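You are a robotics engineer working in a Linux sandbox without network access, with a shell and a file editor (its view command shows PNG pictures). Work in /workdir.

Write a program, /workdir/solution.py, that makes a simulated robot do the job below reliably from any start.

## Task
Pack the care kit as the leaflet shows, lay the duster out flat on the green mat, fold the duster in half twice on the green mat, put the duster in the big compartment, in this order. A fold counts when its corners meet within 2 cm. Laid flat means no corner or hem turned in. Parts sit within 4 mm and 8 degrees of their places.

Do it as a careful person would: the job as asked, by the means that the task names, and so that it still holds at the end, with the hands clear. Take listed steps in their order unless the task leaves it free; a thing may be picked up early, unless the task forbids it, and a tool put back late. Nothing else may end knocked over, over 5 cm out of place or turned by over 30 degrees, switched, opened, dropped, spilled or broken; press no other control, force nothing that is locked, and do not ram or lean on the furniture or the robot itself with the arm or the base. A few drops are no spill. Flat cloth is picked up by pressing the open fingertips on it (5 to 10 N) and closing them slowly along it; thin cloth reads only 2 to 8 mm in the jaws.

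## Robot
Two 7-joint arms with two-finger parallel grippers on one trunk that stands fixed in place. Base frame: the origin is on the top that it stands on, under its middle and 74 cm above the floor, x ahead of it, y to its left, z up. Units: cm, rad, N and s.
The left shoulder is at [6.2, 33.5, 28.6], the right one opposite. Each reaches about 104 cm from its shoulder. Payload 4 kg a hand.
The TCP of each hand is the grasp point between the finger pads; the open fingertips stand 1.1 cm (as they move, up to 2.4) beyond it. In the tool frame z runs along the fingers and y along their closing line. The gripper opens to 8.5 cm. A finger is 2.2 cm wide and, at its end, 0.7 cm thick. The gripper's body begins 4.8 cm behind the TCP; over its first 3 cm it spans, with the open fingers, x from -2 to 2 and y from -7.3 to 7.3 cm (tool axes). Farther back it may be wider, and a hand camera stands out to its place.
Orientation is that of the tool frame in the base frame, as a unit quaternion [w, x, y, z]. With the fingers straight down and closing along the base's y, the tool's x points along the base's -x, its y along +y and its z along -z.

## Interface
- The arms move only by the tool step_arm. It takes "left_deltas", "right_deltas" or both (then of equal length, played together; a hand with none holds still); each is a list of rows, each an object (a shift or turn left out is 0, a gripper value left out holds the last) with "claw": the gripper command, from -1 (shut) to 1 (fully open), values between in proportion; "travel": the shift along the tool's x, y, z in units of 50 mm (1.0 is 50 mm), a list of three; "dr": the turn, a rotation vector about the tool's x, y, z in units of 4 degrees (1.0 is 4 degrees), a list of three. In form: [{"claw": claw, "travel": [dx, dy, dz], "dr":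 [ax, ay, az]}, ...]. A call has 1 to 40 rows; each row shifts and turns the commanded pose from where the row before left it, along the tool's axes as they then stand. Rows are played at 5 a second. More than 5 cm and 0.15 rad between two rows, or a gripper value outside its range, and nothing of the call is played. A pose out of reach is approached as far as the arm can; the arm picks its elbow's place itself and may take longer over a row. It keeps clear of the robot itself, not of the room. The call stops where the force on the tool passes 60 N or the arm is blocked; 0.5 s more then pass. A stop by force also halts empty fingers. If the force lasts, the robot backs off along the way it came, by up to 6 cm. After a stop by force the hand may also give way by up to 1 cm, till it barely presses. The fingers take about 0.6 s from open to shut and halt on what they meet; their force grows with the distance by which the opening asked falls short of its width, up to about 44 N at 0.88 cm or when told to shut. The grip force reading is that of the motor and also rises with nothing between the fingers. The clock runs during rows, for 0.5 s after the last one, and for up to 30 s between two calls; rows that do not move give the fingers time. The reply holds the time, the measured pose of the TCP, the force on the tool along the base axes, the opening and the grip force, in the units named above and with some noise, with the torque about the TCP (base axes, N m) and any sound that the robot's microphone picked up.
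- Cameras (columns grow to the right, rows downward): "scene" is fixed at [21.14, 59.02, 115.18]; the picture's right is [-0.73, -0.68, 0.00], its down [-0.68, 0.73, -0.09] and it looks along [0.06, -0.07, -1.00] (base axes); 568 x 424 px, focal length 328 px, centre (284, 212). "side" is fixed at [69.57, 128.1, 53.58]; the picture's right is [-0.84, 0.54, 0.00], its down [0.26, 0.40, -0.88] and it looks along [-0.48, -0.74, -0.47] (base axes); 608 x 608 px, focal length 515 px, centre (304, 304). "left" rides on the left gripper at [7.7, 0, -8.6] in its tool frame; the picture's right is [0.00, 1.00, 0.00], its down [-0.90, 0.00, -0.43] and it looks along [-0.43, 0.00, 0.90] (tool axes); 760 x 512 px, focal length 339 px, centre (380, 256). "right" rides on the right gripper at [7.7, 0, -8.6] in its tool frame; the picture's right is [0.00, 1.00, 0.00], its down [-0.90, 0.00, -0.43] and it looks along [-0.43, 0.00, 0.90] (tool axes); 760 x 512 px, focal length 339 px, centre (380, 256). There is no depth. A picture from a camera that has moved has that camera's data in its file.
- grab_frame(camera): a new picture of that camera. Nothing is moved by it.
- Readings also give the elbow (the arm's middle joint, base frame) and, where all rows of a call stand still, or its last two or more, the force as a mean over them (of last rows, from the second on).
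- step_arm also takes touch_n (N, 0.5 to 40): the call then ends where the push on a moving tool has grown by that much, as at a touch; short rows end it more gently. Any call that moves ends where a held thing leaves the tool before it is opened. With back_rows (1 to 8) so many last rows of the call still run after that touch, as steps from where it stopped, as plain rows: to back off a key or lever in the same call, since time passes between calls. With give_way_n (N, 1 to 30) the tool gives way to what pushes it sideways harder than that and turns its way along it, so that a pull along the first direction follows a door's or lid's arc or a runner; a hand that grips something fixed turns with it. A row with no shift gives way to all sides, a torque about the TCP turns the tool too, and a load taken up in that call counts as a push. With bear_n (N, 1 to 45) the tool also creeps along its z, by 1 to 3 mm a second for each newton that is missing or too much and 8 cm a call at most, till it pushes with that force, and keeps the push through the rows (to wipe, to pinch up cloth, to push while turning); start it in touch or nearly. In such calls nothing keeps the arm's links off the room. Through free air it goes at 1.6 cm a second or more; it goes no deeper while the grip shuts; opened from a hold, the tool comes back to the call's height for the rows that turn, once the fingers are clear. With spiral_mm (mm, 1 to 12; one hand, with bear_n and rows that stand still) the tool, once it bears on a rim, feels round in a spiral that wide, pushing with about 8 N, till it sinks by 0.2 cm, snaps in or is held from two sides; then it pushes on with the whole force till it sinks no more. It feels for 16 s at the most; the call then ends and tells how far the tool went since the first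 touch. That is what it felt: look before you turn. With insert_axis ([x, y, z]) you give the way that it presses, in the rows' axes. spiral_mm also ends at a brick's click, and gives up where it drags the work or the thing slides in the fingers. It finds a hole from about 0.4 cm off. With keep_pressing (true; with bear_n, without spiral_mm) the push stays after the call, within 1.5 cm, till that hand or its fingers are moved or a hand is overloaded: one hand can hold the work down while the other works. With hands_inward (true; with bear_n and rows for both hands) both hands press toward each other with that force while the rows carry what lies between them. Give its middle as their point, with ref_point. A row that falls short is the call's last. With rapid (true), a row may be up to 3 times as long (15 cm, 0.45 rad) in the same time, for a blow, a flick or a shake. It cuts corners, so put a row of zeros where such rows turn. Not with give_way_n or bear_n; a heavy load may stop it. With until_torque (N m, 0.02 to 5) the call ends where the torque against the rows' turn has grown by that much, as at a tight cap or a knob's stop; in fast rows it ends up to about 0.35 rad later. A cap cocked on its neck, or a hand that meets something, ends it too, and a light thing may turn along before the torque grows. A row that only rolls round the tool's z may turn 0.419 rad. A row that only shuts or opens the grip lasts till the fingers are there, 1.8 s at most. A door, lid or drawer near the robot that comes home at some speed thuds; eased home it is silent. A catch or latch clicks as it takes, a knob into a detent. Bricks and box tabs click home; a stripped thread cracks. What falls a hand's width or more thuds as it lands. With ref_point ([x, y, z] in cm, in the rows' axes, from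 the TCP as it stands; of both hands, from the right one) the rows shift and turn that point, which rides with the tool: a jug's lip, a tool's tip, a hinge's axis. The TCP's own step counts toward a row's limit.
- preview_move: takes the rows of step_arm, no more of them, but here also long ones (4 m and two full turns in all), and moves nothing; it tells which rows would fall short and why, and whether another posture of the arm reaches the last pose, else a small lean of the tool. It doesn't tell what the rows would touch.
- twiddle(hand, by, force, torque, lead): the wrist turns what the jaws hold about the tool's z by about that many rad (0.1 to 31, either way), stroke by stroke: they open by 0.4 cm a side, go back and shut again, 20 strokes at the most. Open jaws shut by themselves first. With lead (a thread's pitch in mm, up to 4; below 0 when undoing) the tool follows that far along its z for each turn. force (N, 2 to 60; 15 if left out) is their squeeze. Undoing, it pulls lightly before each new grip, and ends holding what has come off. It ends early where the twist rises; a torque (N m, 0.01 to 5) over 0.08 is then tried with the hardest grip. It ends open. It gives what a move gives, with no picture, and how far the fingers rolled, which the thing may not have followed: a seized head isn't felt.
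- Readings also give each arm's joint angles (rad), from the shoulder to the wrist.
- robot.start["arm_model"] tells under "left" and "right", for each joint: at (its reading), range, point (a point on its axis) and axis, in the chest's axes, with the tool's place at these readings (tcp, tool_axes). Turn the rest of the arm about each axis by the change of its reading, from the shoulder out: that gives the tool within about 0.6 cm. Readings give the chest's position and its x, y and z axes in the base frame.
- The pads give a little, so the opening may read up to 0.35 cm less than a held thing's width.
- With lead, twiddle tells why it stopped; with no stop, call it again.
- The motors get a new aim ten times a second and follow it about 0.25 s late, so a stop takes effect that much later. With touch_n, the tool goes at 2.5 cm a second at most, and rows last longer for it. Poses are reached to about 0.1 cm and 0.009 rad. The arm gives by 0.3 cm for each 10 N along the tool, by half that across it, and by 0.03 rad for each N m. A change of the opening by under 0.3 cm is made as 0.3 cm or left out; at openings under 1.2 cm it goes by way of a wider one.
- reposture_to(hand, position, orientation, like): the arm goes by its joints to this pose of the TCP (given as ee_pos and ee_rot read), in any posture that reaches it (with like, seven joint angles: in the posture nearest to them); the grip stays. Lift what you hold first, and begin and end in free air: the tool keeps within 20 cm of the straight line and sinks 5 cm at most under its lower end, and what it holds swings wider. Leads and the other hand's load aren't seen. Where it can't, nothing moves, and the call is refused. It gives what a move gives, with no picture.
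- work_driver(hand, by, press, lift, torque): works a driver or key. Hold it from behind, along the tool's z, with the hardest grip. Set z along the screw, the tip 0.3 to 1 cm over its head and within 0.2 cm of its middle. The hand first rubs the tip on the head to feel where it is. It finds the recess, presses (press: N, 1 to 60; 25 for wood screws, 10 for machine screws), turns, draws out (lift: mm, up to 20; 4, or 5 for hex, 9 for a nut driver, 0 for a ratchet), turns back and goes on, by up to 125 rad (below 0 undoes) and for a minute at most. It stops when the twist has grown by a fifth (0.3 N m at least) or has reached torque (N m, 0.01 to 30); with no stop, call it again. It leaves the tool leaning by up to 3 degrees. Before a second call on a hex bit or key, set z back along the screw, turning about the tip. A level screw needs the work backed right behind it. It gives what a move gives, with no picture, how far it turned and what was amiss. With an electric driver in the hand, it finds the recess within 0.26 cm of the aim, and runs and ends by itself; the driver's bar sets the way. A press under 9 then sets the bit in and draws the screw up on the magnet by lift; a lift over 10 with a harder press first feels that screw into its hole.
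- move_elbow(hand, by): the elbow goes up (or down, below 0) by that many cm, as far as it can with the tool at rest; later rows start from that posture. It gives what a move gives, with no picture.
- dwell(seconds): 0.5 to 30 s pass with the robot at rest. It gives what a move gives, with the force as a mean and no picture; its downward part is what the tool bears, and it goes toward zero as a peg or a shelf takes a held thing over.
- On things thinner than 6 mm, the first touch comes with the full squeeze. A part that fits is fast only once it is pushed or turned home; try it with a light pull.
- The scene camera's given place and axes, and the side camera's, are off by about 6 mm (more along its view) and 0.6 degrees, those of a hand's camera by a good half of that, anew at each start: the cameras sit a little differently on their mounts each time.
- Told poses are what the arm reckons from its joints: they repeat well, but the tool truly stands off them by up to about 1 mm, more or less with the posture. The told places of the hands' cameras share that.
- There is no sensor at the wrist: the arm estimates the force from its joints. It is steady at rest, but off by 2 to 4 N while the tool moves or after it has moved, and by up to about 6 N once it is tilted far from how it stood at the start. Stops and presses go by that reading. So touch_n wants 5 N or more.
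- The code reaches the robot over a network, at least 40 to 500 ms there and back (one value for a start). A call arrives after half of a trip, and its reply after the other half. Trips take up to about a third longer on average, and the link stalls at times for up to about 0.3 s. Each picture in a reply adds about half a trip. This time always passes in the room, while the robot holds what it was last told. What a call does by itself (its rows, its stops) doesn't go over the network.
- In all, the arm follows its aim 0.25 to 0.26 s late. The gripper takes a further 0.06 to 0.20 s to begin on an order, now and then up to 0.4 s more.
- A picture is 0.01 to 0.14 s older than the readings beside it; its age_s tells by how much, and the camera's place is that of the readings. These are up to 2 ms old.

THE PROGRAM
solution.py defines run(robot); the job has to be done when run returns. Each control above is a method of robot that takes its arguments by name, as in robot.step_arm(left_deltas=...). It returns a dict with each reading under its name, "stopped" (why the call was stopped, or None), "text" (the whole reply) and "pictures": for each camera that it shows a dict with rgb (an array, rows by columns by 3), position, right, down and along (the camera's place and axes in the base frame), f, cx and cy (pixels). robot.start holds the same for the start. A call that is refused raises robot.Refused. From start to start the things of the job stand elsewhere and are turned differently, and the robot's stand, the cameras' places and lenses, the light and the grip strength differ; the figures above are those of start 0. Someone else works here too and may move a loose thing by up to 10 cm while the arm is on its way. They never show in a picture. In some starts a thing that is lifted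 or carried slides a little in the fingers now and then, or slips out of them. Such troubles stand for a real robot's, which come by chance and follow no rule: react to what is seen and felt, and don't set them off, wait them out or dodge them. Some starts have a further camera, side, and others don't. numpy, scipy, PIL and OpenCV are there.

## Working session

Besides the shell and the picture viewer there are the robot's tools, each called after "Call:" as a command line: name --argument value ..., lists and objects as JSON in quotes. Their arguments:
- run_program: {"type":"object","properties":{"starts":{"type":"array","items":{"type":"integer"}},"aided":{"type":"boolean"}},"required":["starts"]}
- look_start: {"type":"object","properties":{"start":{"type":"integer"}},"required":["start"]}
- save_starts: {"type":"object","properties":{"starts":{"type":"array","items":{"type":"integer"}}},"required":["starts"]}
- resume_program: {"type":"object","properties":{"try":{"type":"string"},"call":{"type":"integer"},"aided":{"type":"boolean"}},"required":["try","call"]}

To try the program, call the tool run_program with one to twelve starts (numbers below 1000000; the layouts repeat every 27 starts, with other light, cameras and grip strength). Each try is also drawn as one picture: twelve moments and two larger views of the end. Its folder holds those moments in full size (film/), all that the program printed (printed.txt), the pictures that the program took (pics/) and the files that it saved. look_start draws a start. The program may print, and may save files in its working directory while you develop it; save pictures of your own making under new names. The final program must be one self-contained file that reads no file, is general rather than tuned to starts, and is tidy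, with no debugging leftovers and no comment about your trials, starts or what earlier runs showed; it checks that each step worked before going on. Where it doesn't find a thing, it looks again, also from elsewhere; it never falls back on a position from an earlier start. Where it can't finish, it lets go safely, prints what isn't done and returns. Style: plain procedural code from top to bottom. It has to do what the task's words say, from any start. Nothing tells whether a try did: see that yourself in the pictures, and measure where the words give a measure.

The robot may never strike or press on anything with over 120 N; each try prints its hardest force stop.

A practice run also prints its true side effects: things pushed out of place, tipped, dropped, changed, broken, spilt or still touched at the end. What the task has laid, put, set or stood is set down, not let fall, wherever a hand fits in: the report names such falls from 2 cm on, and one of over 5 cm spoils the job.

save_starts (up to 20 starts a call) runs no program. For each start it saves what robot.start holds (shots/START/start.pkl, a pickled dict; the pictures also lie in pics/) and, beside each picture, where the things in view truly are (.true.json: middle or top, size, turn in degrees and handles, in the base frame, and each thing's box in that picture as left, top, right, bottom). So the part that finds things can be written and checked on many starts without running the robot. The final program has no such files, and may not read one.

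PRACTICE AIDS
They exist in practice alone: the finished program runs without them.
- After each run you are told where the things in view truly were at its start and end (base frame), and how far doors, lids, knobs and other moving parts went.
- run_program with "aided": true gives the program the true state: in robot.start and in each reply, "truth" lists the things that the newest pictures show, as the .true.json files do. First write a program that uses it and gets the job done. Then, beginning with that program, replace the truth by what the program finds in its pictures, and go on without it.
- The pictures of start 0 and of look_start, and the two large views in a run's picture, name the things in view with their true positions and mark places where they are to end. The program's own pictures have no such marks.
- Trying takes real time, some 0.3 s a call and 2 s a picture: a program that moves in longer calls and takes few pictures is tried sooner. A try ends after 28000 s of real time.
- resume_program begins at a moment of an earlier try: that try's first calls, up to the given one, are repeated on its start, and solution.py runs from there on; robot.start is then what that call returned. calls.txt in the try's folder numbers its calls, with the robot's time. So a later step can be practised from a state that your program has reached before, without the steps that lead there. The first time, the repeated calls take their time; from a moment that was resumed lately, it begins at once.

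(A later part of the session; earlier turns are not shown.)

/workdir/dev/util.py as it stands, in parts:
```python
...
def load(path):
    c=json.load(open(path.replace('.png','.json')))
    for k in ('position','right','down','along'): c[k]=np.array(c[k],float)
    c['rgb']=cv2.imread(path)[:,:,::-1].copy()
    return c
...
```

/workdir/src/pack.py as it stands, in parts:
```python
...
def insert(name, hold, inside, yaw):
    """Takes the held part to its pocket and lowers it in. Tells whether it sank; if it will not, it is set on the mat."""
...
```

```bash
cd /workdir && python3 dev/vs.py 069_136:5,6,7,17,18,23,24 069_143:22,23,24 069_147:23,24 && grep -vE "\] move |cand " runs/069_start142/log.txt | sed -E 's/ r[0-9]+\]/]/' | cut -c1-260 | sed -n '72,170p'
```

```text
[110 t187] found lemon oil bottle 0.68 [[0.35 0.17 -0.05]  tilt 0/0]
[110 t187] found steel slide 0.53 [[-59.61 0.19 -0.05]  tilt 0/0]
[110 t187] grasp steel slide [0.10 [[0 0 3.00] 0 2.40 2.70] [-15.81 76.79 5.37 -2.50 -0.00 -0.00] -1.57] 14.92
[111 t192] SHORT {left: [[-15.81 76.79 12.80 -2.50 0.00 0.00] [-13.18 78.04 16.48 -2.54 -0.05 0.09] [-2.07 0.51 -0.15 1.68 0.13 0.86 1.26]]} stopped in row 10 (left hand): the force on the tool passed its limit at 65 N (the readings are from after the stop); t
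[112 t192] close look steel slide 0.15 [[-59.90 -0.29 -0.05]  tilt 0/0]
[121 t206] found pick tin 0.51 [[-69.04 -20.79 0.00]  tilt 0/0]
[121 t206] found cleaner bottle 0.63 [[0.00 0.14 -0.05]  tilt 0/0]
[121 t206] found lemon oil bottle 0.73 [[-0.04 0.06 -0.05]  tilt 0/0]
[121 t206] found string wax stick 0.47 [[0.19 0.09 0.00]  tilt 0/0]
[121 t206] found steel slide 0.48 [[-31.95 12.36 2.69]  tilt 11/0]
[121 t206] grasp steel slide [5.46 [[0 0 3.00] 0 2.40 2.70] [11.81 88.98 8.10 -2.70 -0.00 -0.00] -1.57] -0.07
[123 t211] close look steel slide 0.00 [[-31.95 12.36 2.69]  tilt 11/0]
[132 t225] found pick tin 0.92 [[0.02 0.14 0.00]  tilt 0/0]
[132 t225] found cleaner bottle 0.78 [[0.01 0.13 -0.05]  tilt 0/0]
[132 t225] found lemon oil bottle 0.84 [[-0.02 0.05 -0.05]  tilt 0/0]
[132 t225] found string wax stick 0.83 [[0.02 0.06 0.00]  tilt 0/0]
[132 t225] found steel slide 0.46 [[-53.91 2.45 2.18]  tilt 18/0]
[132 t225] grasp steel slide [0.09 [[0 0 3.00] 0 2.40 2.70] [-10.03 79.08 7.59 -2.50 -0.00 -0.00] -1.57] 10.88
[134 t229] close look steel slide 0.04 [[-54.13 2.63 2.18]  tilt 18/0]
[143 t243] found cleaner bottle 0.62 [[-0.01 0.12 -0.05]  tilt 0/0]
[143 t243] found lemon oil bottle 0.73 [[-0.08 0.02 -0.05]  tilt 0/0]
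[143 t243] found string wax stick 0.54 [[-0.07 0.05 0.00]  tilt 0/0]
[143 t243] found steel slide 0.46 [[-59.38 -2.11 -0.05]  tilt 0/0]
[143 t243] grasp steel slide [0.10 [[0 0 3.00] 0 2.40 2.70] [-15.58 74.49 5.37 -2.50 -0.00 -0.00] -1.57] 14.76
[144 t247] SHORT {left: [[-15.58 74.49 12.80 -2.50 0.00 0.00] [-14.20 76.43 15.96 -2.56 -0.04 0.08] [-2.01 0.50 -0.01 1.72 0.01 0.84 1.42]]} None stops so far: 1, the hardest at 65 N
[145 t247] close look steel slide 0.43 [[-59.58 -1.74 -0.05]  tilt 0/0]
[145 t247] grasp steel slide [0.10 [[0 0 3.00] 0 2.40 2.70] [-15.78 74.86 5.37 -2.50 -0.00 -0.00] -1.57] 14.91
[146 t248] SHORT {left: [[-15.78 74.86 12.80 -2.50 0.00 0.00] [-13.93 76.67 16.39 -2.57 -0.07 0.09] [-1.98 0.48 0.01 1.73 0.03 0.82 1.40]]} stopped in row 1 (left hand): the force on the tool passed its limit at 68 N (the readings are from after the stop); the
[150 t256] SHORT {left: [[-18.81 81.69 23.00 -0.80 0.00 0.00] [-17.72 82.27 22.43 -0.82 -0.04 -0.04] [-1.75 0.67 0.47 1.23 -0.23 1.32 -0.13]]} None stops so far: 2, the hardest at 68 N
[152 t259] SHORT {left: [[-9.27 81.89 23.00 -2.30 0.00 0.00] [-10.87 81.40 23.29 -2.26 0.06 0.03] [-1.91 0.53 0.06 1.38 -0.10 1.22 1.12]]} None stops so far: 2, the hardest at 68 N
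[155 t262] found cleaner bottle 0.65 [[-0.04 0.12 -0.05]  tilt 0/0]
[155 t262] found lemon oil bottle 0.64 [[-0.12 0.02 -0.05]  tilt 0/0]
[155 t262] found string wax stick 0.41 [[4.81 0.41 0.00]  tilt 0/0]
[155 t262] found steel slide 0.47 [[-28.71 12.64 -0.05]  tilt 0/0]
[155 t262] grasp steel slide [9.64 [[0 0 3.00] 0 2.40 2.70] [15.78 89.34 5.26 -3.00 -0.30 -0.04] -1.57] -0.42
[157 t267] close look steel slide 0.37 [[-28.48 12.74 -0.05]  tilt 0/0]
[157 t267] grasp steel slide [8.50 [[0 0 3.00] 0 2.40 2.70] [16.01 89.44 5.26 -3.00 -0.30 -0.04] -1.57] -0.19
[160 t274] gripped steel slide 2.43 27.10 [-0.50 0.50 -0.70]
[163 t280] hover steel slide 0.16 0.10 [[-27.18 -16.22 2.81]  tilt 0/0] [[-27.14 -16.71 2.81]  tilt 0/0] [[-27.27 -15.96 3.23]  tilt 6/0]
[166 t287] SHORT {left: [[30.84 42.77 5.11 -1.57 -0.00 -0.30] [30.85 42.81 5.43 -1.57 -0.00 -0.30] [-0.44 0.54 0.29 2.29 -0.66 0.64 -0.28]]} stopped in row 5 (left hand): the force on the tool changed by as much as was asked; the commanded pose now lies on the
[175 t301] found lemon oil bottle 0.78 [[-0.02 0.06 -0.25]  tilt 0/0]
[175 t301] found steel slide 0.43 [[-39.71 -5.79 -0.05]  tilt 0/0]
[175 t301] grasp steel slide [0.14 [[0 0 3.00] 0 2.40 2.70] [4.09 70.81 5.37 -2.80 -0.00 -0.00] -1.57] 1.13
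[177 t305] close look steel slide 0.00 [[-39.71 -5.79 -0.05]  tilt 0/0]
[186 t319] found pick tin 0.92 [[0.01 0.12 0.00]  tilt 0/0]
[186 t319] found cleaner bottle 0.65 [[0.00 0.08 -0.05]  tilt 0/0]
[186 t319] found lemon oil bottle 0.71 [[0.33 -0.34 -0.25]  tilt 0/0]
[186 t319] found string wax stick 0.83 [[-0.01 0.05 0.00]  tilt 0/0]
[186 t319] found steel slide 0.67 [[-53.44 -11.52 3.88]  tilt 24/0]
[186 t319] grasp steel slide [0.09 [[0 0 3.00] 0 2.40 2.70] [-9.62 65.19 9.28 -2.50 -0.00 -0.00] -1.57] 10.47
[188 t323] close look steel slide 0.12 [[-53.38 -11.29 3.88]  tilt 24/0]
[197 t336] found pick tin 0.56 [[0.34 0.17 0.00]  tilt 0/0]
[197 t336] found cleaner bottle 0.70 [[0.04 0.06 -0.05]  tilt 0/0]
[197 t336] found steel slide 0.59 [[-30.77 11.40 -0.05]  tilt 0/0]
[197 t336] grasp steel slide [0.00 [[0 0 3.00] 0 2.40 2.70] [13.03 88.00 5.37 -1.60 -0.00 -0.00] -1.57] 1.71
[199 t342] close look steel slide 0.00 [[-30.77 11.40 -0.05]  tilt 0/0]
```

View /tmp/a.png

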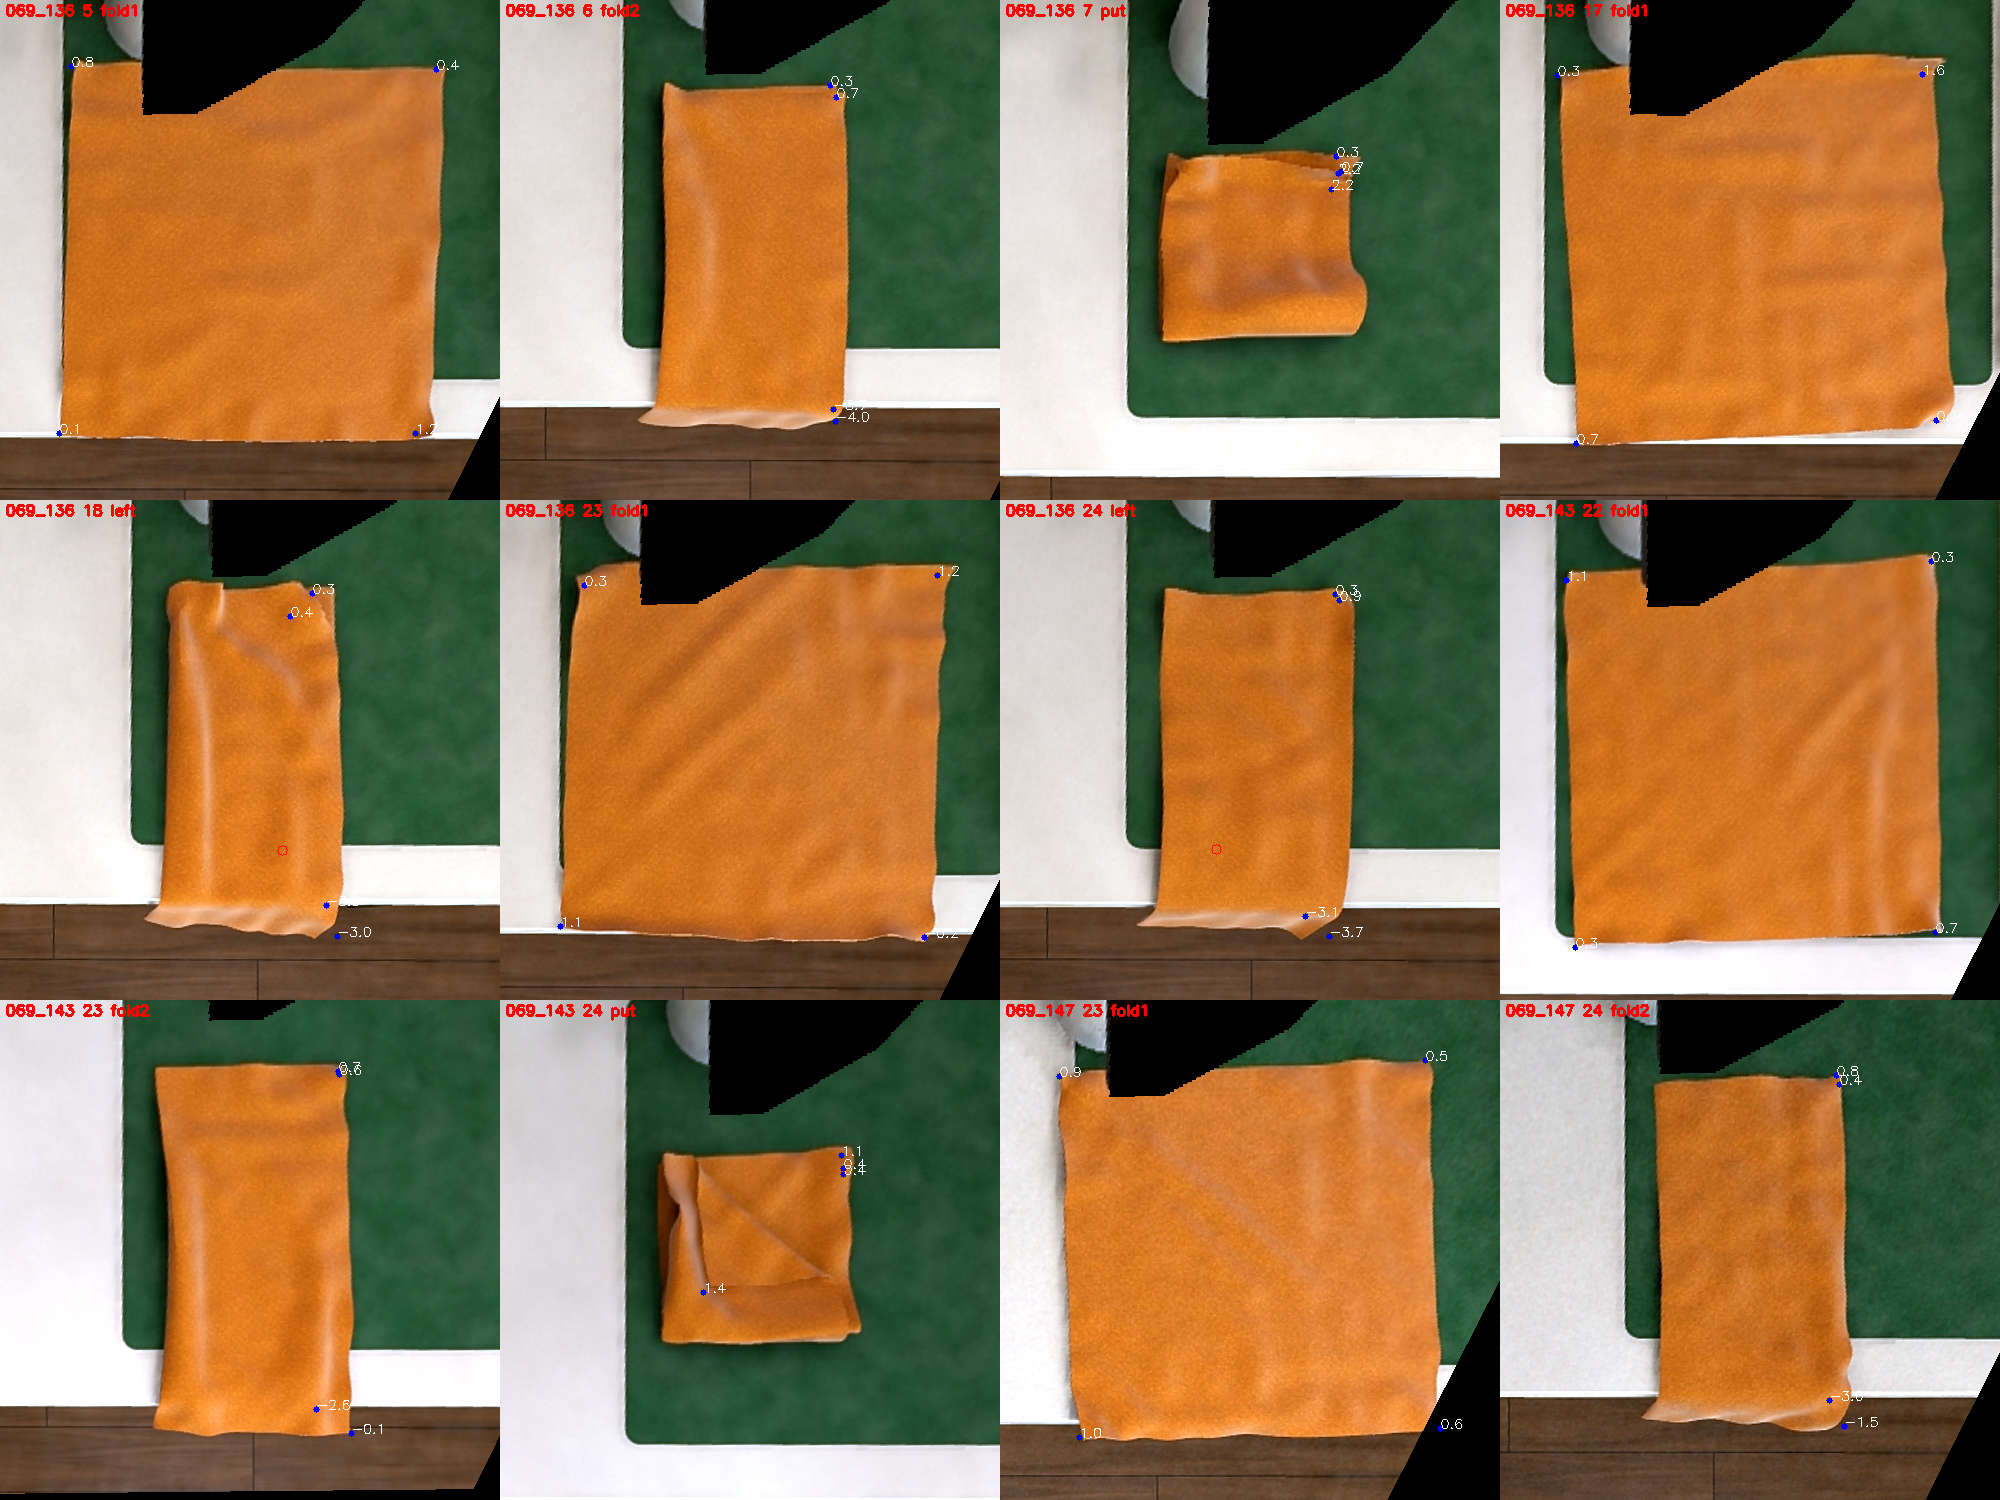

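```bash
cd /workdir && for s in 143 144; do awk '/ROUND 5 /{p=1} p{print} /ROUND 6 /{exit}' runs/069_start$s/log.txt | cut -c1-380 | head -9; done; grep -h SHORT runs/069_start147/log.txt runs/069_start144/log.txt| grep -v "changed by" | cut -c1-330; python3 - <<'E'
import sys; sys.path.insert(0,'/workdir/dev')
import pickle,cv2,numpy as np
def states(d):
    out=[]
    with open(d+'/states.pkl','rb') as f:
        while True:
            try: out.append(pickle.load(f))
            except EOFError: return out
T=[]
for r,n in (('143',17),('136',8),('155',8)):
    d='/workdir/runs/069_start'+r; s=[s for s in states(d) if s['n']==n][0]
    T.append(np.hstack([cv2.imdecode(pickle.load(open(d+'/k%03d.pkl'%k,'rb'))['png'],1)[:,:,::-1] for k in (s['k']-1,s['k'])]))
cv2.imwrite('/tmp/a.png',np.vstack(T))
E
```

```text
[205 t378 r873] ROUND 5 none
[207 t381 r884] move {left: [[33.60 53.28 44.96 -1.57 -0.09 -0.05] [0.01 -0.02 0.10 -0.01 0.00 0.01] [-0.10 2.00 -3.80] 3.00 [-0.14 0.16 0.60 1.25 -0.06 1.85 -0.84] [12.80 34.61 70.10]]} None
[208 t384 r893] move {left: [[28.00 72.00 28.00 -2.20 0.00 0.00] [0.16 0.10 0.35 -0.01 -0.00 0.01] [-1.10 0.30 -0.80] 3.00 [-0.65 0.38 0.59 1.52 -0.21 1.30 0.32] [18.31 43.11 67.50]]} None
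[209 t387 r906] move {right: [[29.00 8.95 3.85 -1.49 0.00 0.00] [-9.61 18.91 25.94 -0.01 -0.01 -0.01] [-1.40 -2.60 -1.30] 0.24 [1.40 0.84 0.17 0.59 -0.14 1.72 0.34] [12.02 -2.10 56.50]]} None
[209 t387 r906] SHORT {right: [[29.00 8.95 3.85 -1.49 0.00 0.00] [19.39 27.86 29.79 -1.50 -0.01 -0.01] [1.40 0.84 0.17 0.59 -0.14 1.72 0.34]]} None right hand out of reach, approached as far as the arm can: row 10 (row 10: the arm would meet the other arm; short by 0.9 cm and 0.017 rad)
[210 t389 r920] move {right: [[19.56 27.81 4.04 -1.50 -0.08 0.01] [-0.02 0.10 0.20 0.00 -0.00 0.01] [-0.90 -1.40 2.30] 0.24 [1.37 1.00 0.14 1.11 -0.24 1.04 0.47] [13.52 1.71 51.21]]} None
[212 t393 r936] move {left: [[28.00 72.00 38.00 -2.20 0.00 0.00] [0.13 0.12 0.30 -0.00 -0.00 0.01] [-1.00 0.70 -1.80] 3.00 [-0.66 0.34 0.60 1.25 -0.18 1.60 0.29] [16.90 42.40 68.10]], right: [[19.89 27.75 14.03 -1.50 -0.08 0.01] [0.03 0.01 0.07 0.00 0.00 0.00] [-0.80 0.30 -2.80] 3.05 [1.37 0.89 0.14 1.01 -0.20 1.26 0.43] [13.22 -1.08 55.01]]} None
[213 t396 r941] move {right: [[32.14 -17.91 21.99 -1.57 -0.06 -0.04] [0.08 0.18 0.01 0.01 0.00 0.00] [0.00 -1.80 -3.80] 3.05 [0.83 0.14 0.34 2.02 -0.05 1.05 1.11] [10.71 -28.80 70.19]]} None
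[214 t399 r944] move {left: [[32.29 51.73 34.97 -1.57 -0.12 -0.10] [0.03 0.04 0.12 0.00 -0.00 0.02] [-0.70 0.10 -1.80] 8.52 [0.26 0.20 1.09 1.60 -0.14 1.59 -0.73] [14.80 31.50 69.70]]} None
[190 t395 r872] ROUND 5 none
[192 t399 r885] move {left: [[33.52 53.51 44.97 -1.57 -0.08 -0.06] [0.03 0.10 0.07 -0.00 0.00 0.00] [0.60 -0.20 -0.10] 3.04 [-0.20 0.16 0.57 1.25 -0.08 1.86 -0.82] [12.91 34.99 70.02]]} None
[193 t402 r896] move {left: [[28.00 72.00 28.00 -2.20 0.00 0.00] [0.26 0.01 0.08 -0.01 -0.00 0.00] [-0.80 0.30 0.40] 3.04 [-0.67 0.38 0.56 1.52 -0.20 1.30 0.31] [18.11 43.40 67.48]]} None
[194 t405 r910] move {right: [[29.00 9.00 3.85 -1.77 0.00 0.00] [-11.10 18.79 26.10 0.00 -0.02 0.01] [2.30 -3.00 1.20] 0.23 [1.42 0.81 0.18 0.65 -0.15 1.69 0.06] [11.11 -2.70 57.39]]} None
[194 t405 r910] SHORT {right: [[29.00 9.00 3.85 -1.77 0.00 0.00] [17.90 27.79 29.95 -1.76 -0.02 0.01] [1.42 0.81 0.18 0.65 -0.15 1.69 0.06]]} None right hand out of reach, approached as far as the arm can: row 10 (row 10: the arm would meet the other arm; short by 1.1 cm and 0.0 rad)
[195 t408 r924] move {right: [[18.10 27.66 4.03 -1.76 -0.11 0.06] [0.01 0.01 0.06 -0.00 0.00 0.00] [1.00 0.30 0.30] 0.23 [1.36 0.97 0.10 1.20 -0.25 0.96 0.21] [13.80 0.79 52.40]]} None
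[197 t412 r939] move {left: [[28.00 72.00 38.00 -2.20 0.00 0.00] [0.28 0.07 0.13 -0.00 -0.00 0.00] [1.50 -0.50 -1.20] 3.04 [-0.69 0.34 0.57 1.24 -0.18 1.60 0.28] [16.80 42.71 68.08]], right: [[18.54 27.41 14.00 -1.76 -0.11 0.06] [-0.01 -0.01 0.10 -0.00 0.00 -0.00] [1.00 -2.10 -0.80] 3.04 [1.37 0.84 0.13 1.11 -0.24 1.17 0.19] [12.90 -2.30 56.48]]} None
[198 t415 r949] move {right: [[32.11 -17.88 21.99 -1.57 -0.05 -0.05] [-0.14 -0.12 0.10 -0.01 -0.00 0.01] [1.00 -2.00 -0.40] 3.04 [0.76 0.13 0.26 2.02 -0.02 1.05 1.07] [10.49 -29.48 70.30]]} None
[199 t418 r960] move {left: [[32.27 51.73 34.97 -1.57 -0.12 -0.10] [0.10 0.13 0.06 -0.00 -0.00 0.01] [-0.60 0.40 -0.60] 8.48 [0.22 0.20 1.05 1.60 -0.15 1.59 -0.72] [14.92 31.92 69.69]]} None
[267 t585 r1740] SHORT {right: [[33.49 33.78 7.88 -0.66 -0.42 0.32] [33.63 33.34 12.76 -0.67 -0.43 0.44] [0.92 1.09 -0.03 0.82 -0.63 1.21 1.76]]} None right hand out of reach, approached as far as the arm can: row 3 (row 3: the arm would meet the other arm; short by 0.3 cm and 0.122 rad)
[273 t601 r1795] SHORT {right: [[33.74 33.82 7.79 -0.69 -0.41 0.33] [33.81 33.52 12.66 -0.68 -0.42 0.46] [0.90 1.07 -0.07 0.85 -0.60 1.16 1.76]]} None right hand out of reach, approached as far as the arm can: row 3 (row 3: the arm would meet the other arm; short by 0.3 cm and 0.122 rad)
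[279 t618 r1868] SHORT {right: [[33.99 34.25 7.68 -0.67 -0.41 0.33] [33.96 33.89 12.46 -0.68 -0.44 0.48] [0.88 1.10 -0.09 0.83 -0.61 1.16 1.77]]} None right hand out of reach, approached as far as the arm can: row 3 (row 3: the arm would meet the other arm; short by 0.3 cm and 0.122 rad)
[285 t634 r1938] SHORT {right: [[33.63 33.86 7.55 -0.68 -0.41 0.33] [33.64 33.62 12.35 -0.68 -0.43 0.45] [0.88 1.10 -0.12 0.82 -0.56 1.17 1.74]]} None right hand out of reach, approached as far as the arm can: row 3 (row 3: the arm would meet the other arm; short by 0.3 cm and 0.122 rad)
[194 t405 r910] SHORT {right: [[29.00 9.00 3.85 -1.77 0.00 0.00] [17.90 27.79 29.95 -1.76 -0.02 0.01] [1.42 0.81 0.18 0.65 -0.15 1.69 0.06]]} None right hand out of reach, approached as far as the arm can: row 10 (row 10: the arm would meet the other arm; short by 1.1 cm and 0.0 rad)
[277 t630 r1987] SHORT {right: [[25.67 24.80 4.85 -1.10 0.00 0.00] [25.69 24.50 4.42 -1.10 0.00 -0.01] [1.26 0.96 0.04 1.18 -0.04 1.00 0.82]]} stopped in row 3 (right hand): the held thing left the tool; the commanded pose is now the measured one stopped in row 3 (right hand): the held thing left the tool; the commanded pose is 
[399 t965 r3741] SHORT {left: [[14.43 44.39 4.09 -2.55 -0.37 -0.25] [40.50 44.19 34.47 -2.54 -0.03 -0.00] [-0.24 0.15 0.09 1.58 -0.01 1.45 -0.27]], right: [[14.02 19.70 3.93 -3.47 -0.07 0.02] [40.43 19.47 34.19 -3.47 0.03 0.03] [0.99 0.84 -0.01 0.46 0.02 1.80 -1.32]]} stopped in row 5 (left hand): the held thing left the tool; t
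```

View /tmp/a.png

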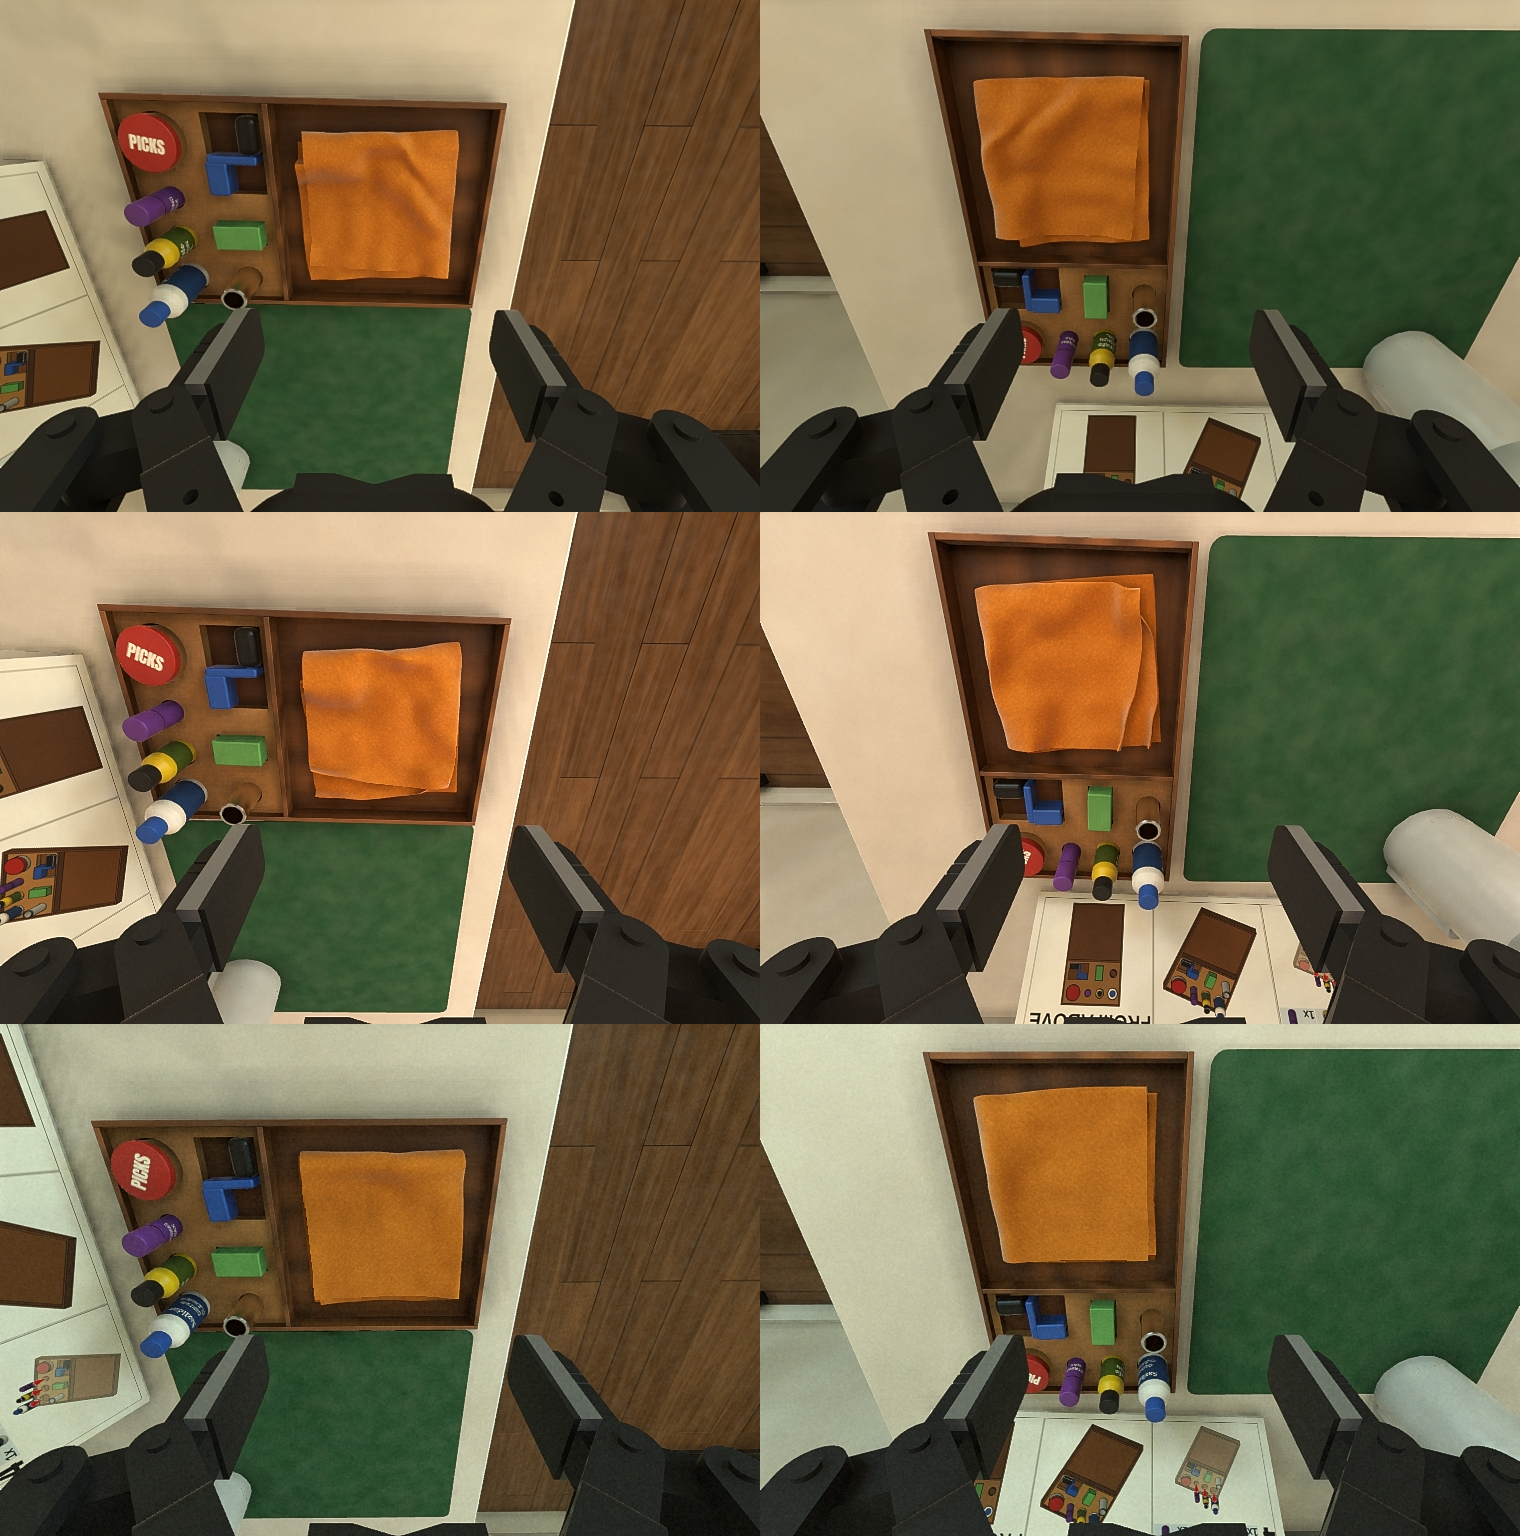

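```bash
cd /workdir && wc -l src/*.py && cat src/head.py src/motion.py
```

```text
  580 src/cloth.py
   17 src/head.py
   48 src/kin.py
  210 src/kit.py
   34 src/main.py
  272 src/motion.py
   35 src/move0.py
  313 src/pack.py
  118 src/see.py
 1627 total
import collections
import contextlib
import functools
import itertools

import cv2
import numpy as np
from scipy import ndimage, optimize
from scipy.spatial import distance
from scipy.spatial.transform import Rotation

HANDS = ("left", "right")
S = {}


class Unfinished(Exception):
    """A step that could not be done."""

# ---------------------------------------------------------------- poses and moves
# A pose is [x, y, z, yaw, lean_x, lean_y]: the fingers point down, tipped toward the lean by its length in rad.
# At yaw 0 the hand camera looks toward +x and the fingers close along y.

UPPER_ARM, FOREARM, WRIST, TIP = 42.1, 31.4, 31.0, 2.35
HAND_SPOTS = np.array([[0, 0, -WRIST], [0, 0, -23], [0, 0, -16], [0, 0, -9], [0, 4, -6], [0, -4, -6], [7.7, 0, -8.6], [0, 0, 0]])
OFF_COLUMN = np.array([17, 15, 13.5, 10.5, 9.3, 9.3, 10.5, 7.5])
RADII = np.array([6.5, 6, 5.5, 4.8, 3, 3, 4, 2] + [6.5] * 6)


def rot(v):
    return Rotation.from_rotvec(np.asarray(v, float)).as_matrix()


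def rotvec(R):
    return Rotation.from_matrix(R).as_rotvec()


def unit(v):
    v = np.asarray(v, float)
    return v / (np.linalg.norm(v) + 1e-12)


def heading(angle):
    return np.array([np.cos(angle), np.sin(angle)])


def bearing(v):
    return np.arctan2(v[1], v[0])


def wrap(angle, period=2 * np.pi):
    return (angle + period / 2) % period - period / 2


def pose(xy, z, yaw, lean=(0, 0)):
    return np.array([xy[0], xy[1], z, yaw, lean[0], lean[1]], float)


def raised(p, dz):
    return p + [0, 0, dz, 0, 0, 0]


def shifted(p, xy):
    return p + [xy[0], xy[1], 0, 0, 0, 0]


def axes(p):
    return rot([p[5], -p[4], 0]) @ rot([0, 0, p[3]]) @ np.diag([-1.0, 1.0, -1.0])


def place_of(numbers):
    """The place for a shift and a rotation vector, six numbers in all."""
    place = np.eye(4)
    place[:3, :3], place[:3, 3] = rot(numbers[3:]), numbers[:3]
    return place


def flat_place(xy, z, yaw):
    return place_of([xy[0], xy[1], z, 0, 0, yaw])


def carried(place, points):
    return np.asarray(points, float) @ place[:3, :3].T + place[:3, 3]


def fingertips(gap):
    """How far the fingertips stand beyond the TCP at this opening."""
    return np.sqrt(5.7 ** 2 - (gap / 2 - 0.6) ** 2) - 3.3


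def tips_of(p):
    return p[:3] + TIP * axes(p)[:, 2]


def tool_place(p):
    place = np.eye(4)
    place[:3, :3], place[:3, 3] = axes(p), p[:3]
    return place


def pose_of(xyz, R, yaw_near):
    lean = unit(R[:2, 2]) * np.arctan2(np.linalg.norm(R[:2, 2]), -R[2, 2])
    yaw = bearing(-(rot([-lean[1], lean[0], 0]) @ R)[:, 0])
    return pose(xyz, xyz[2], yaw_near + wrap(yaw - yaw_near), lean)


def measured(hand):
    """The pose that the arm reports, with the yaw unwound to match its last joint."""
    reply = S["reply"]
    xyz = np.array(reply[hand + "_ee_pos"])
    R = Rotation.from_quat(np.roll(reply[hand + "_ee_rot"], -1)).as_matrix()
    joint = reply[hand + "_joint angles"][6] * (-1 if hand == "left" else 1)
    return pose_of(xyz, R, bearing(xyz - WRIST * R[:, 2] - S["shoulder"][hand]) - np.pi + joint)


def opening(hand):
    return S["reply"][hand + "_opening"]


def force(hand):
    return np.array(S["reply"][hand + "_contact_force"])


def rows_along(poses, gaps=None):
    """step_arm rows that lead through the poses, one row for each after the first."""
    rows = []
    for i in range(1, len(poses)):
        R = axes(poses[i - 1])
        row = {"travel": (R.T @ (poses[i][:3] - poses[i - 1][:3]) / 5).tolist(),
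               "dr": (rotvec(R.T @ axes(poses[i])) / np.radians(4)).tolist()}
        if gaps is not None:
            row["claw"] = float(np.clip(gaps[i - 1] / 4.25 - 1, -1, 1))
        rows.append(row)
    return rows


def move(paths, step=4.0, gap=None, **options):
    """Plays straight legs through each hand's waypoints, the hands in step. Tells whether no stop came."""
    paths = {h: np.vstack([S["aim"][h], p]) for h, p in paths.items()}
    dense = {h: [p[0]] for h, p in paths.items()}
    for leg in range(1, len(next(iter(paths.values())))):
        count = max(1, int(np.ceil(row_count(np.array([p[leg] - p[leg - 1] for p in paths.values()]), step).max() - 1e-6)))
        while max(np.linalg.norm(rotvec(axes(a).T @ axes(b))) for p in paths.values()
                  for a, b in itertools.pairwise(np.linspace(p[leg - 1], p[leg], count + 1))) > 0.148:
            count += 1
        for h, p in paths.items():
            dense[h] += list(np.linspace(p[leg - 1], p[leg], count + 1)[1:])
    total = len(next(iter(dense.values()))) - 1
    gaps = None if gap is None else np.interp(np.linspace(0, 1, total), np.linspace(0, 1, np.size(gap)), np.ravel(gap))
    rows = {h: rows_along(d, gaps) for h, d in dense.items()}
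    for first in range(0, total, 40):
        S["reply"] = S["robot"].step_arm(**{h + "_deltas": r[first:first + 40] for h, r in rows.items()}, **options)
        short = False
        for h in paths:
            S["aim"][h] = dense[h][min(first + 40, total)]
            off = measured(h) - S["aim"][h]
            short |= np.linalg.norm(off[:3]) > 1.2 or np.abs(off[3:]).max() > 0.08
        log("move", {h: (S["aim"][h], measured(h) - S["aim"][h], force(h), opening(h), S["reply"][h + "_joint angles"], S["reply"][h + "_elbow"]) for h in paths}, S["reply"]["stopped"])  # DEV
        trace({h: (dense[h][first:first + 41], S["reply"][h + "_joint angles"]) for h in paths})  # DEV
        if S["reply"]["stopped"] or short:
            log("SHORT", {h: (S["aim"][h], measured(h), S["reply"][h + "_joint angles"]) for h in paths}, S["reply"]["stopped"], remarks())  # DEV
            for h in paths:
                S["aim"][h] = measured(h)
            return False
    return True


def grip(hands, gap):
    for _ in range(2):
        S["reply"] = S["robot"].step_arm(**{h + "_deltas": [{"claw": float(np.clip(gap / 4.25 - 1, -1, 1))}] for h in hands})
        if not S["reply"]["stopped"]:
            return
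        log("GRIP STOP", S["reply"]["stopped"], remarks())  # DEV
        S["aim"].update({h: measured(h) for h in hands})


def other(hand):
    return HANDS[hand == "left"]


def placed(poses, spots):
    """Where the spots of the tool lie at each of the poses."""
    zero = np.zeros(len(poses))
    R = (Rotation.from_rotvec(np.c_[poses[:, 5], -poses[:, 4], zero]) * Rotation.from_rotvec(np.c_[zero, zero, poses[:, 3]])).as_matrix()
    return poses[:, None, :3] + (np.asarray(spots) * [-1, 1, -1]) @ R.transpose(0, 2, 1)


def skeleton(hand, poses):
    """Points along the arm at each pose, with the elbow up: the wrist comes first and the elbow last."""
    spots, top = placed(poses, HAND_SPOTS), S["shoulder"][hand]
    wrist = spots[:, 0]
    reach = np.linalg.norm(wrist - top, axis=1, keepdims=True)
    out = (wrist - top) / reach
    up = ([0, 0, 1] - out * out[:, 2:]) / np.sqrt(1.0001 - out[:, 2:] ** 2)
    along = np.clip((UPPER_ARM ** 2 - FOREARM ** 2 + reach ** 2) / (2 * reach), 0, UPPER_ARM)
    elbow = top + along * out + np.sqrt(UPPER_ARM ** 2 - along ** 2) * up
    links = [end + (elbow - end) * share for end, share in ((top, 0.25), (top, 0.5), (top, 0.75), (wrist, 0.33), (wrist, 0.67), (top, 1))]
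    return np.concatenate([spots, np.stack(links, 1)], 1)


def strain(hand, poses, beside):
    """For each pose, by how many cm it misses being easy: in reach, off the joints' ends, the left column and the other arm."""
    arm, top = skeleton(hand, poses), S["shoulder"][hand]
    wrist = arm[:, 0] - top
    reach = np.linalg.norm(wrist, axis=1)
    forward = np.sum((arm[:, -1] - top)[:, :2] * heading(bearing(wrist.T)).T, axis=1)
    turn = np.abs(poses[:, 3] - bearing(wrist.T) + np.pi)
    spots = arm[:, :len(HAND_SPOTS)]
    bend = np.sum((arm[:, -1] - spots[:, 0]) * (spots[:, -1] - spots[:, 0]), axis=1) / FOREARM
    column = (OFF_COLUMN - np.linalg.norm(spots[..., :2] - S["shoulder"]["left"][:2], axis=2)) * (spots[..., 2] < 42)
    apart = distance.cdist(arm.reshape(-1, 3), skeleton(other(hand), beside[None])[0]).reshape(len(poses), len(RADII), -1)
    overlap = (RADII + RADII[:, None] - apart).max((1, 2))
    return np.maximum(0, [27 - reach, reach - 71.5, 6 - forward, 30 * (turn - 2.75), bend - 11, column.max(1), overlap]).sum(0)


def eased(hand, p, beside):
    """The pose, leaned about the fingertips as little as is needed to make it easy."""
    if strain(hand, p[None], beside)[0] == 0:
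        return p
    best = p
    for size in (1.1, 0.25, 0.06):
        poses = np.tile(best, (121, 1))
        poses[:, 4:] += np.mgrid[-1:1:11j, -1:1:11j].reshape(2, -1).T * size
        poses[:, :3] += tips_of(p) - placed(poses, [(0, 0, TIP)])[:, 0]
        best = poses[np.argmin(strain(hand, poses, beside) + 4 * np.sum((poses[:, 4:] - p[4:]) ** 2, axis=1))]
    return best


def both_eased(poses):
    """The poses of one hand or of both, eased with the other hand where it will be."""
    now = dict(S["aim"], **poses)
    for hand in sorted(poses, reverse=True) * len(poses):
        now[hand] = eased(hand, poses[hand], now[other(hand)])
    return {hand: now[hand] for hand in poses}


def glide(paths, step=4.0, **options):
    """Like move, but the hands lean on the way wherever they have to."""
    out = {h: [S["aim"][h]] for h in paths}
    full = {h: [S["aim"][h]] + list(p) for h, p in paths.items()}
    for leg in range(1, len(next(iter(full.values())))):
        spans = np.array([p[leg] - p[leg - 1] for p in full.values()])
        shares = np.linspace(0, 1, 1 + int(np.ceil(row_count(spans, 2.5).max() / 2 + 1e-6)))[1:]
        marks = [both_eased({h: p[leg - 1] + t * (p[leg] - p[leg - 1]) for h, p in full.items()}) for t in shares]
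        marks = {h: np.array([out[h][-1]] + [m[h] for m in marks]) for h in paths}
        cost = np.r_[0, np.cumsum(np.max([row_count(np.diff(m, axis=0), step) for m in marks.values()], axis=0) + 1e-9)]
        at = np.linspace(0, cost[-1], int(np.ceil(cost[-1])) + 1)[1:]
        for h, m in marks.items():
            out[h] += list(np.column_stack([np.interp(at, cost, m[:, k]) for k in range(6)]))
    return move({h: p[1:] for h, p in out.items()}, step=4.9, **options)


def row_count(spans, step):
    return np.maximum(np.linalg.norm(spans[:, :3], axis=1) / step, np.linalg.norm(spans[:, 3:], axis=1) / 0.135)


def joint_signs(hand):
    return np.array([1, 1, -1, 1, -1, 1, -1]) * np.where(np.arange(7) % 2, 1, 1 if hand == "right" else -1)


def chain(angles):
    """The turn made by joints that roll and bend in turn."""
    return functools.reduce(np.matmul, [rot((0, q, 0) if k % 2 else (0, 0, q)) for k, q in enumerate(angles)])


def raise_elbows():
    """Brings an elbow that has swung aside back over its arm. The hand has to be in free air."""
    for hand in HANDS:
        now, joints = measured(hand), S["reply"][hand + "_joint angles"]
        wrist, elbow = skeleton(hand, now[None])[0, [0, -1]] - S["shoulder"][hand]
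        if np.linalg.norm(elbow + S["shoulder"][hand] - S["reply"][hand + "_elbow"]) > 7 and now[2] > 9:
            out, signs = unit(wrist[:2]), joint_signs(hand)
            like = [bearing(out), np.arctan2(elbow[:2] @ out, elbow[2]), 0, np.arccos(unit(elbow) @ unit(wrist - elbow))]
            roll, bend, spin = Rotation.from_matrix(chain(like).T @ chain(signs * joints)).as_euler("ZYZ")
            if abs(roll) > np.pi / 2:
                roll, bend, spin = wrap(roll + np.pi), -bend, wrap(spin + np.pi)
            before = joints, S["reply"]["clock"], signs * (like + [roll, bend, spin])  # DEV
            with contextlib.suppress(S["robot"].Refused):
                S["reply"] = S["robot"].reposture_to(hand=hand, position=S["reply"][hand + "_ee_pos"], orientation=S["reply"][hand + "_ee_rot"],
                                                     like=(signs * (like + [roll, bend, spin])).tolist())
            S["aim"][hand] = measured(hand)
            log("elbow", hand, before, S["reply"][hand + "_joint angles"], elbow + S["shoulder"][hand] - S["reply"][hand + "_elbow"], remarks())  # DEV


def begin(robot):
    S.update(robot=robot, reply=robot.start, mount={}, white={}, shoulder={})
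    for hand in HANDS:
        joints = np.add(robot.start["arm_model"][hand]["point"], robot.start["chest position"])
        S["shoulder"][hand] = np.r_[joints[0, :2], joints[1, 2]]
    S["aim"] = {hand: measured(hand) for hand in HANDS}
```

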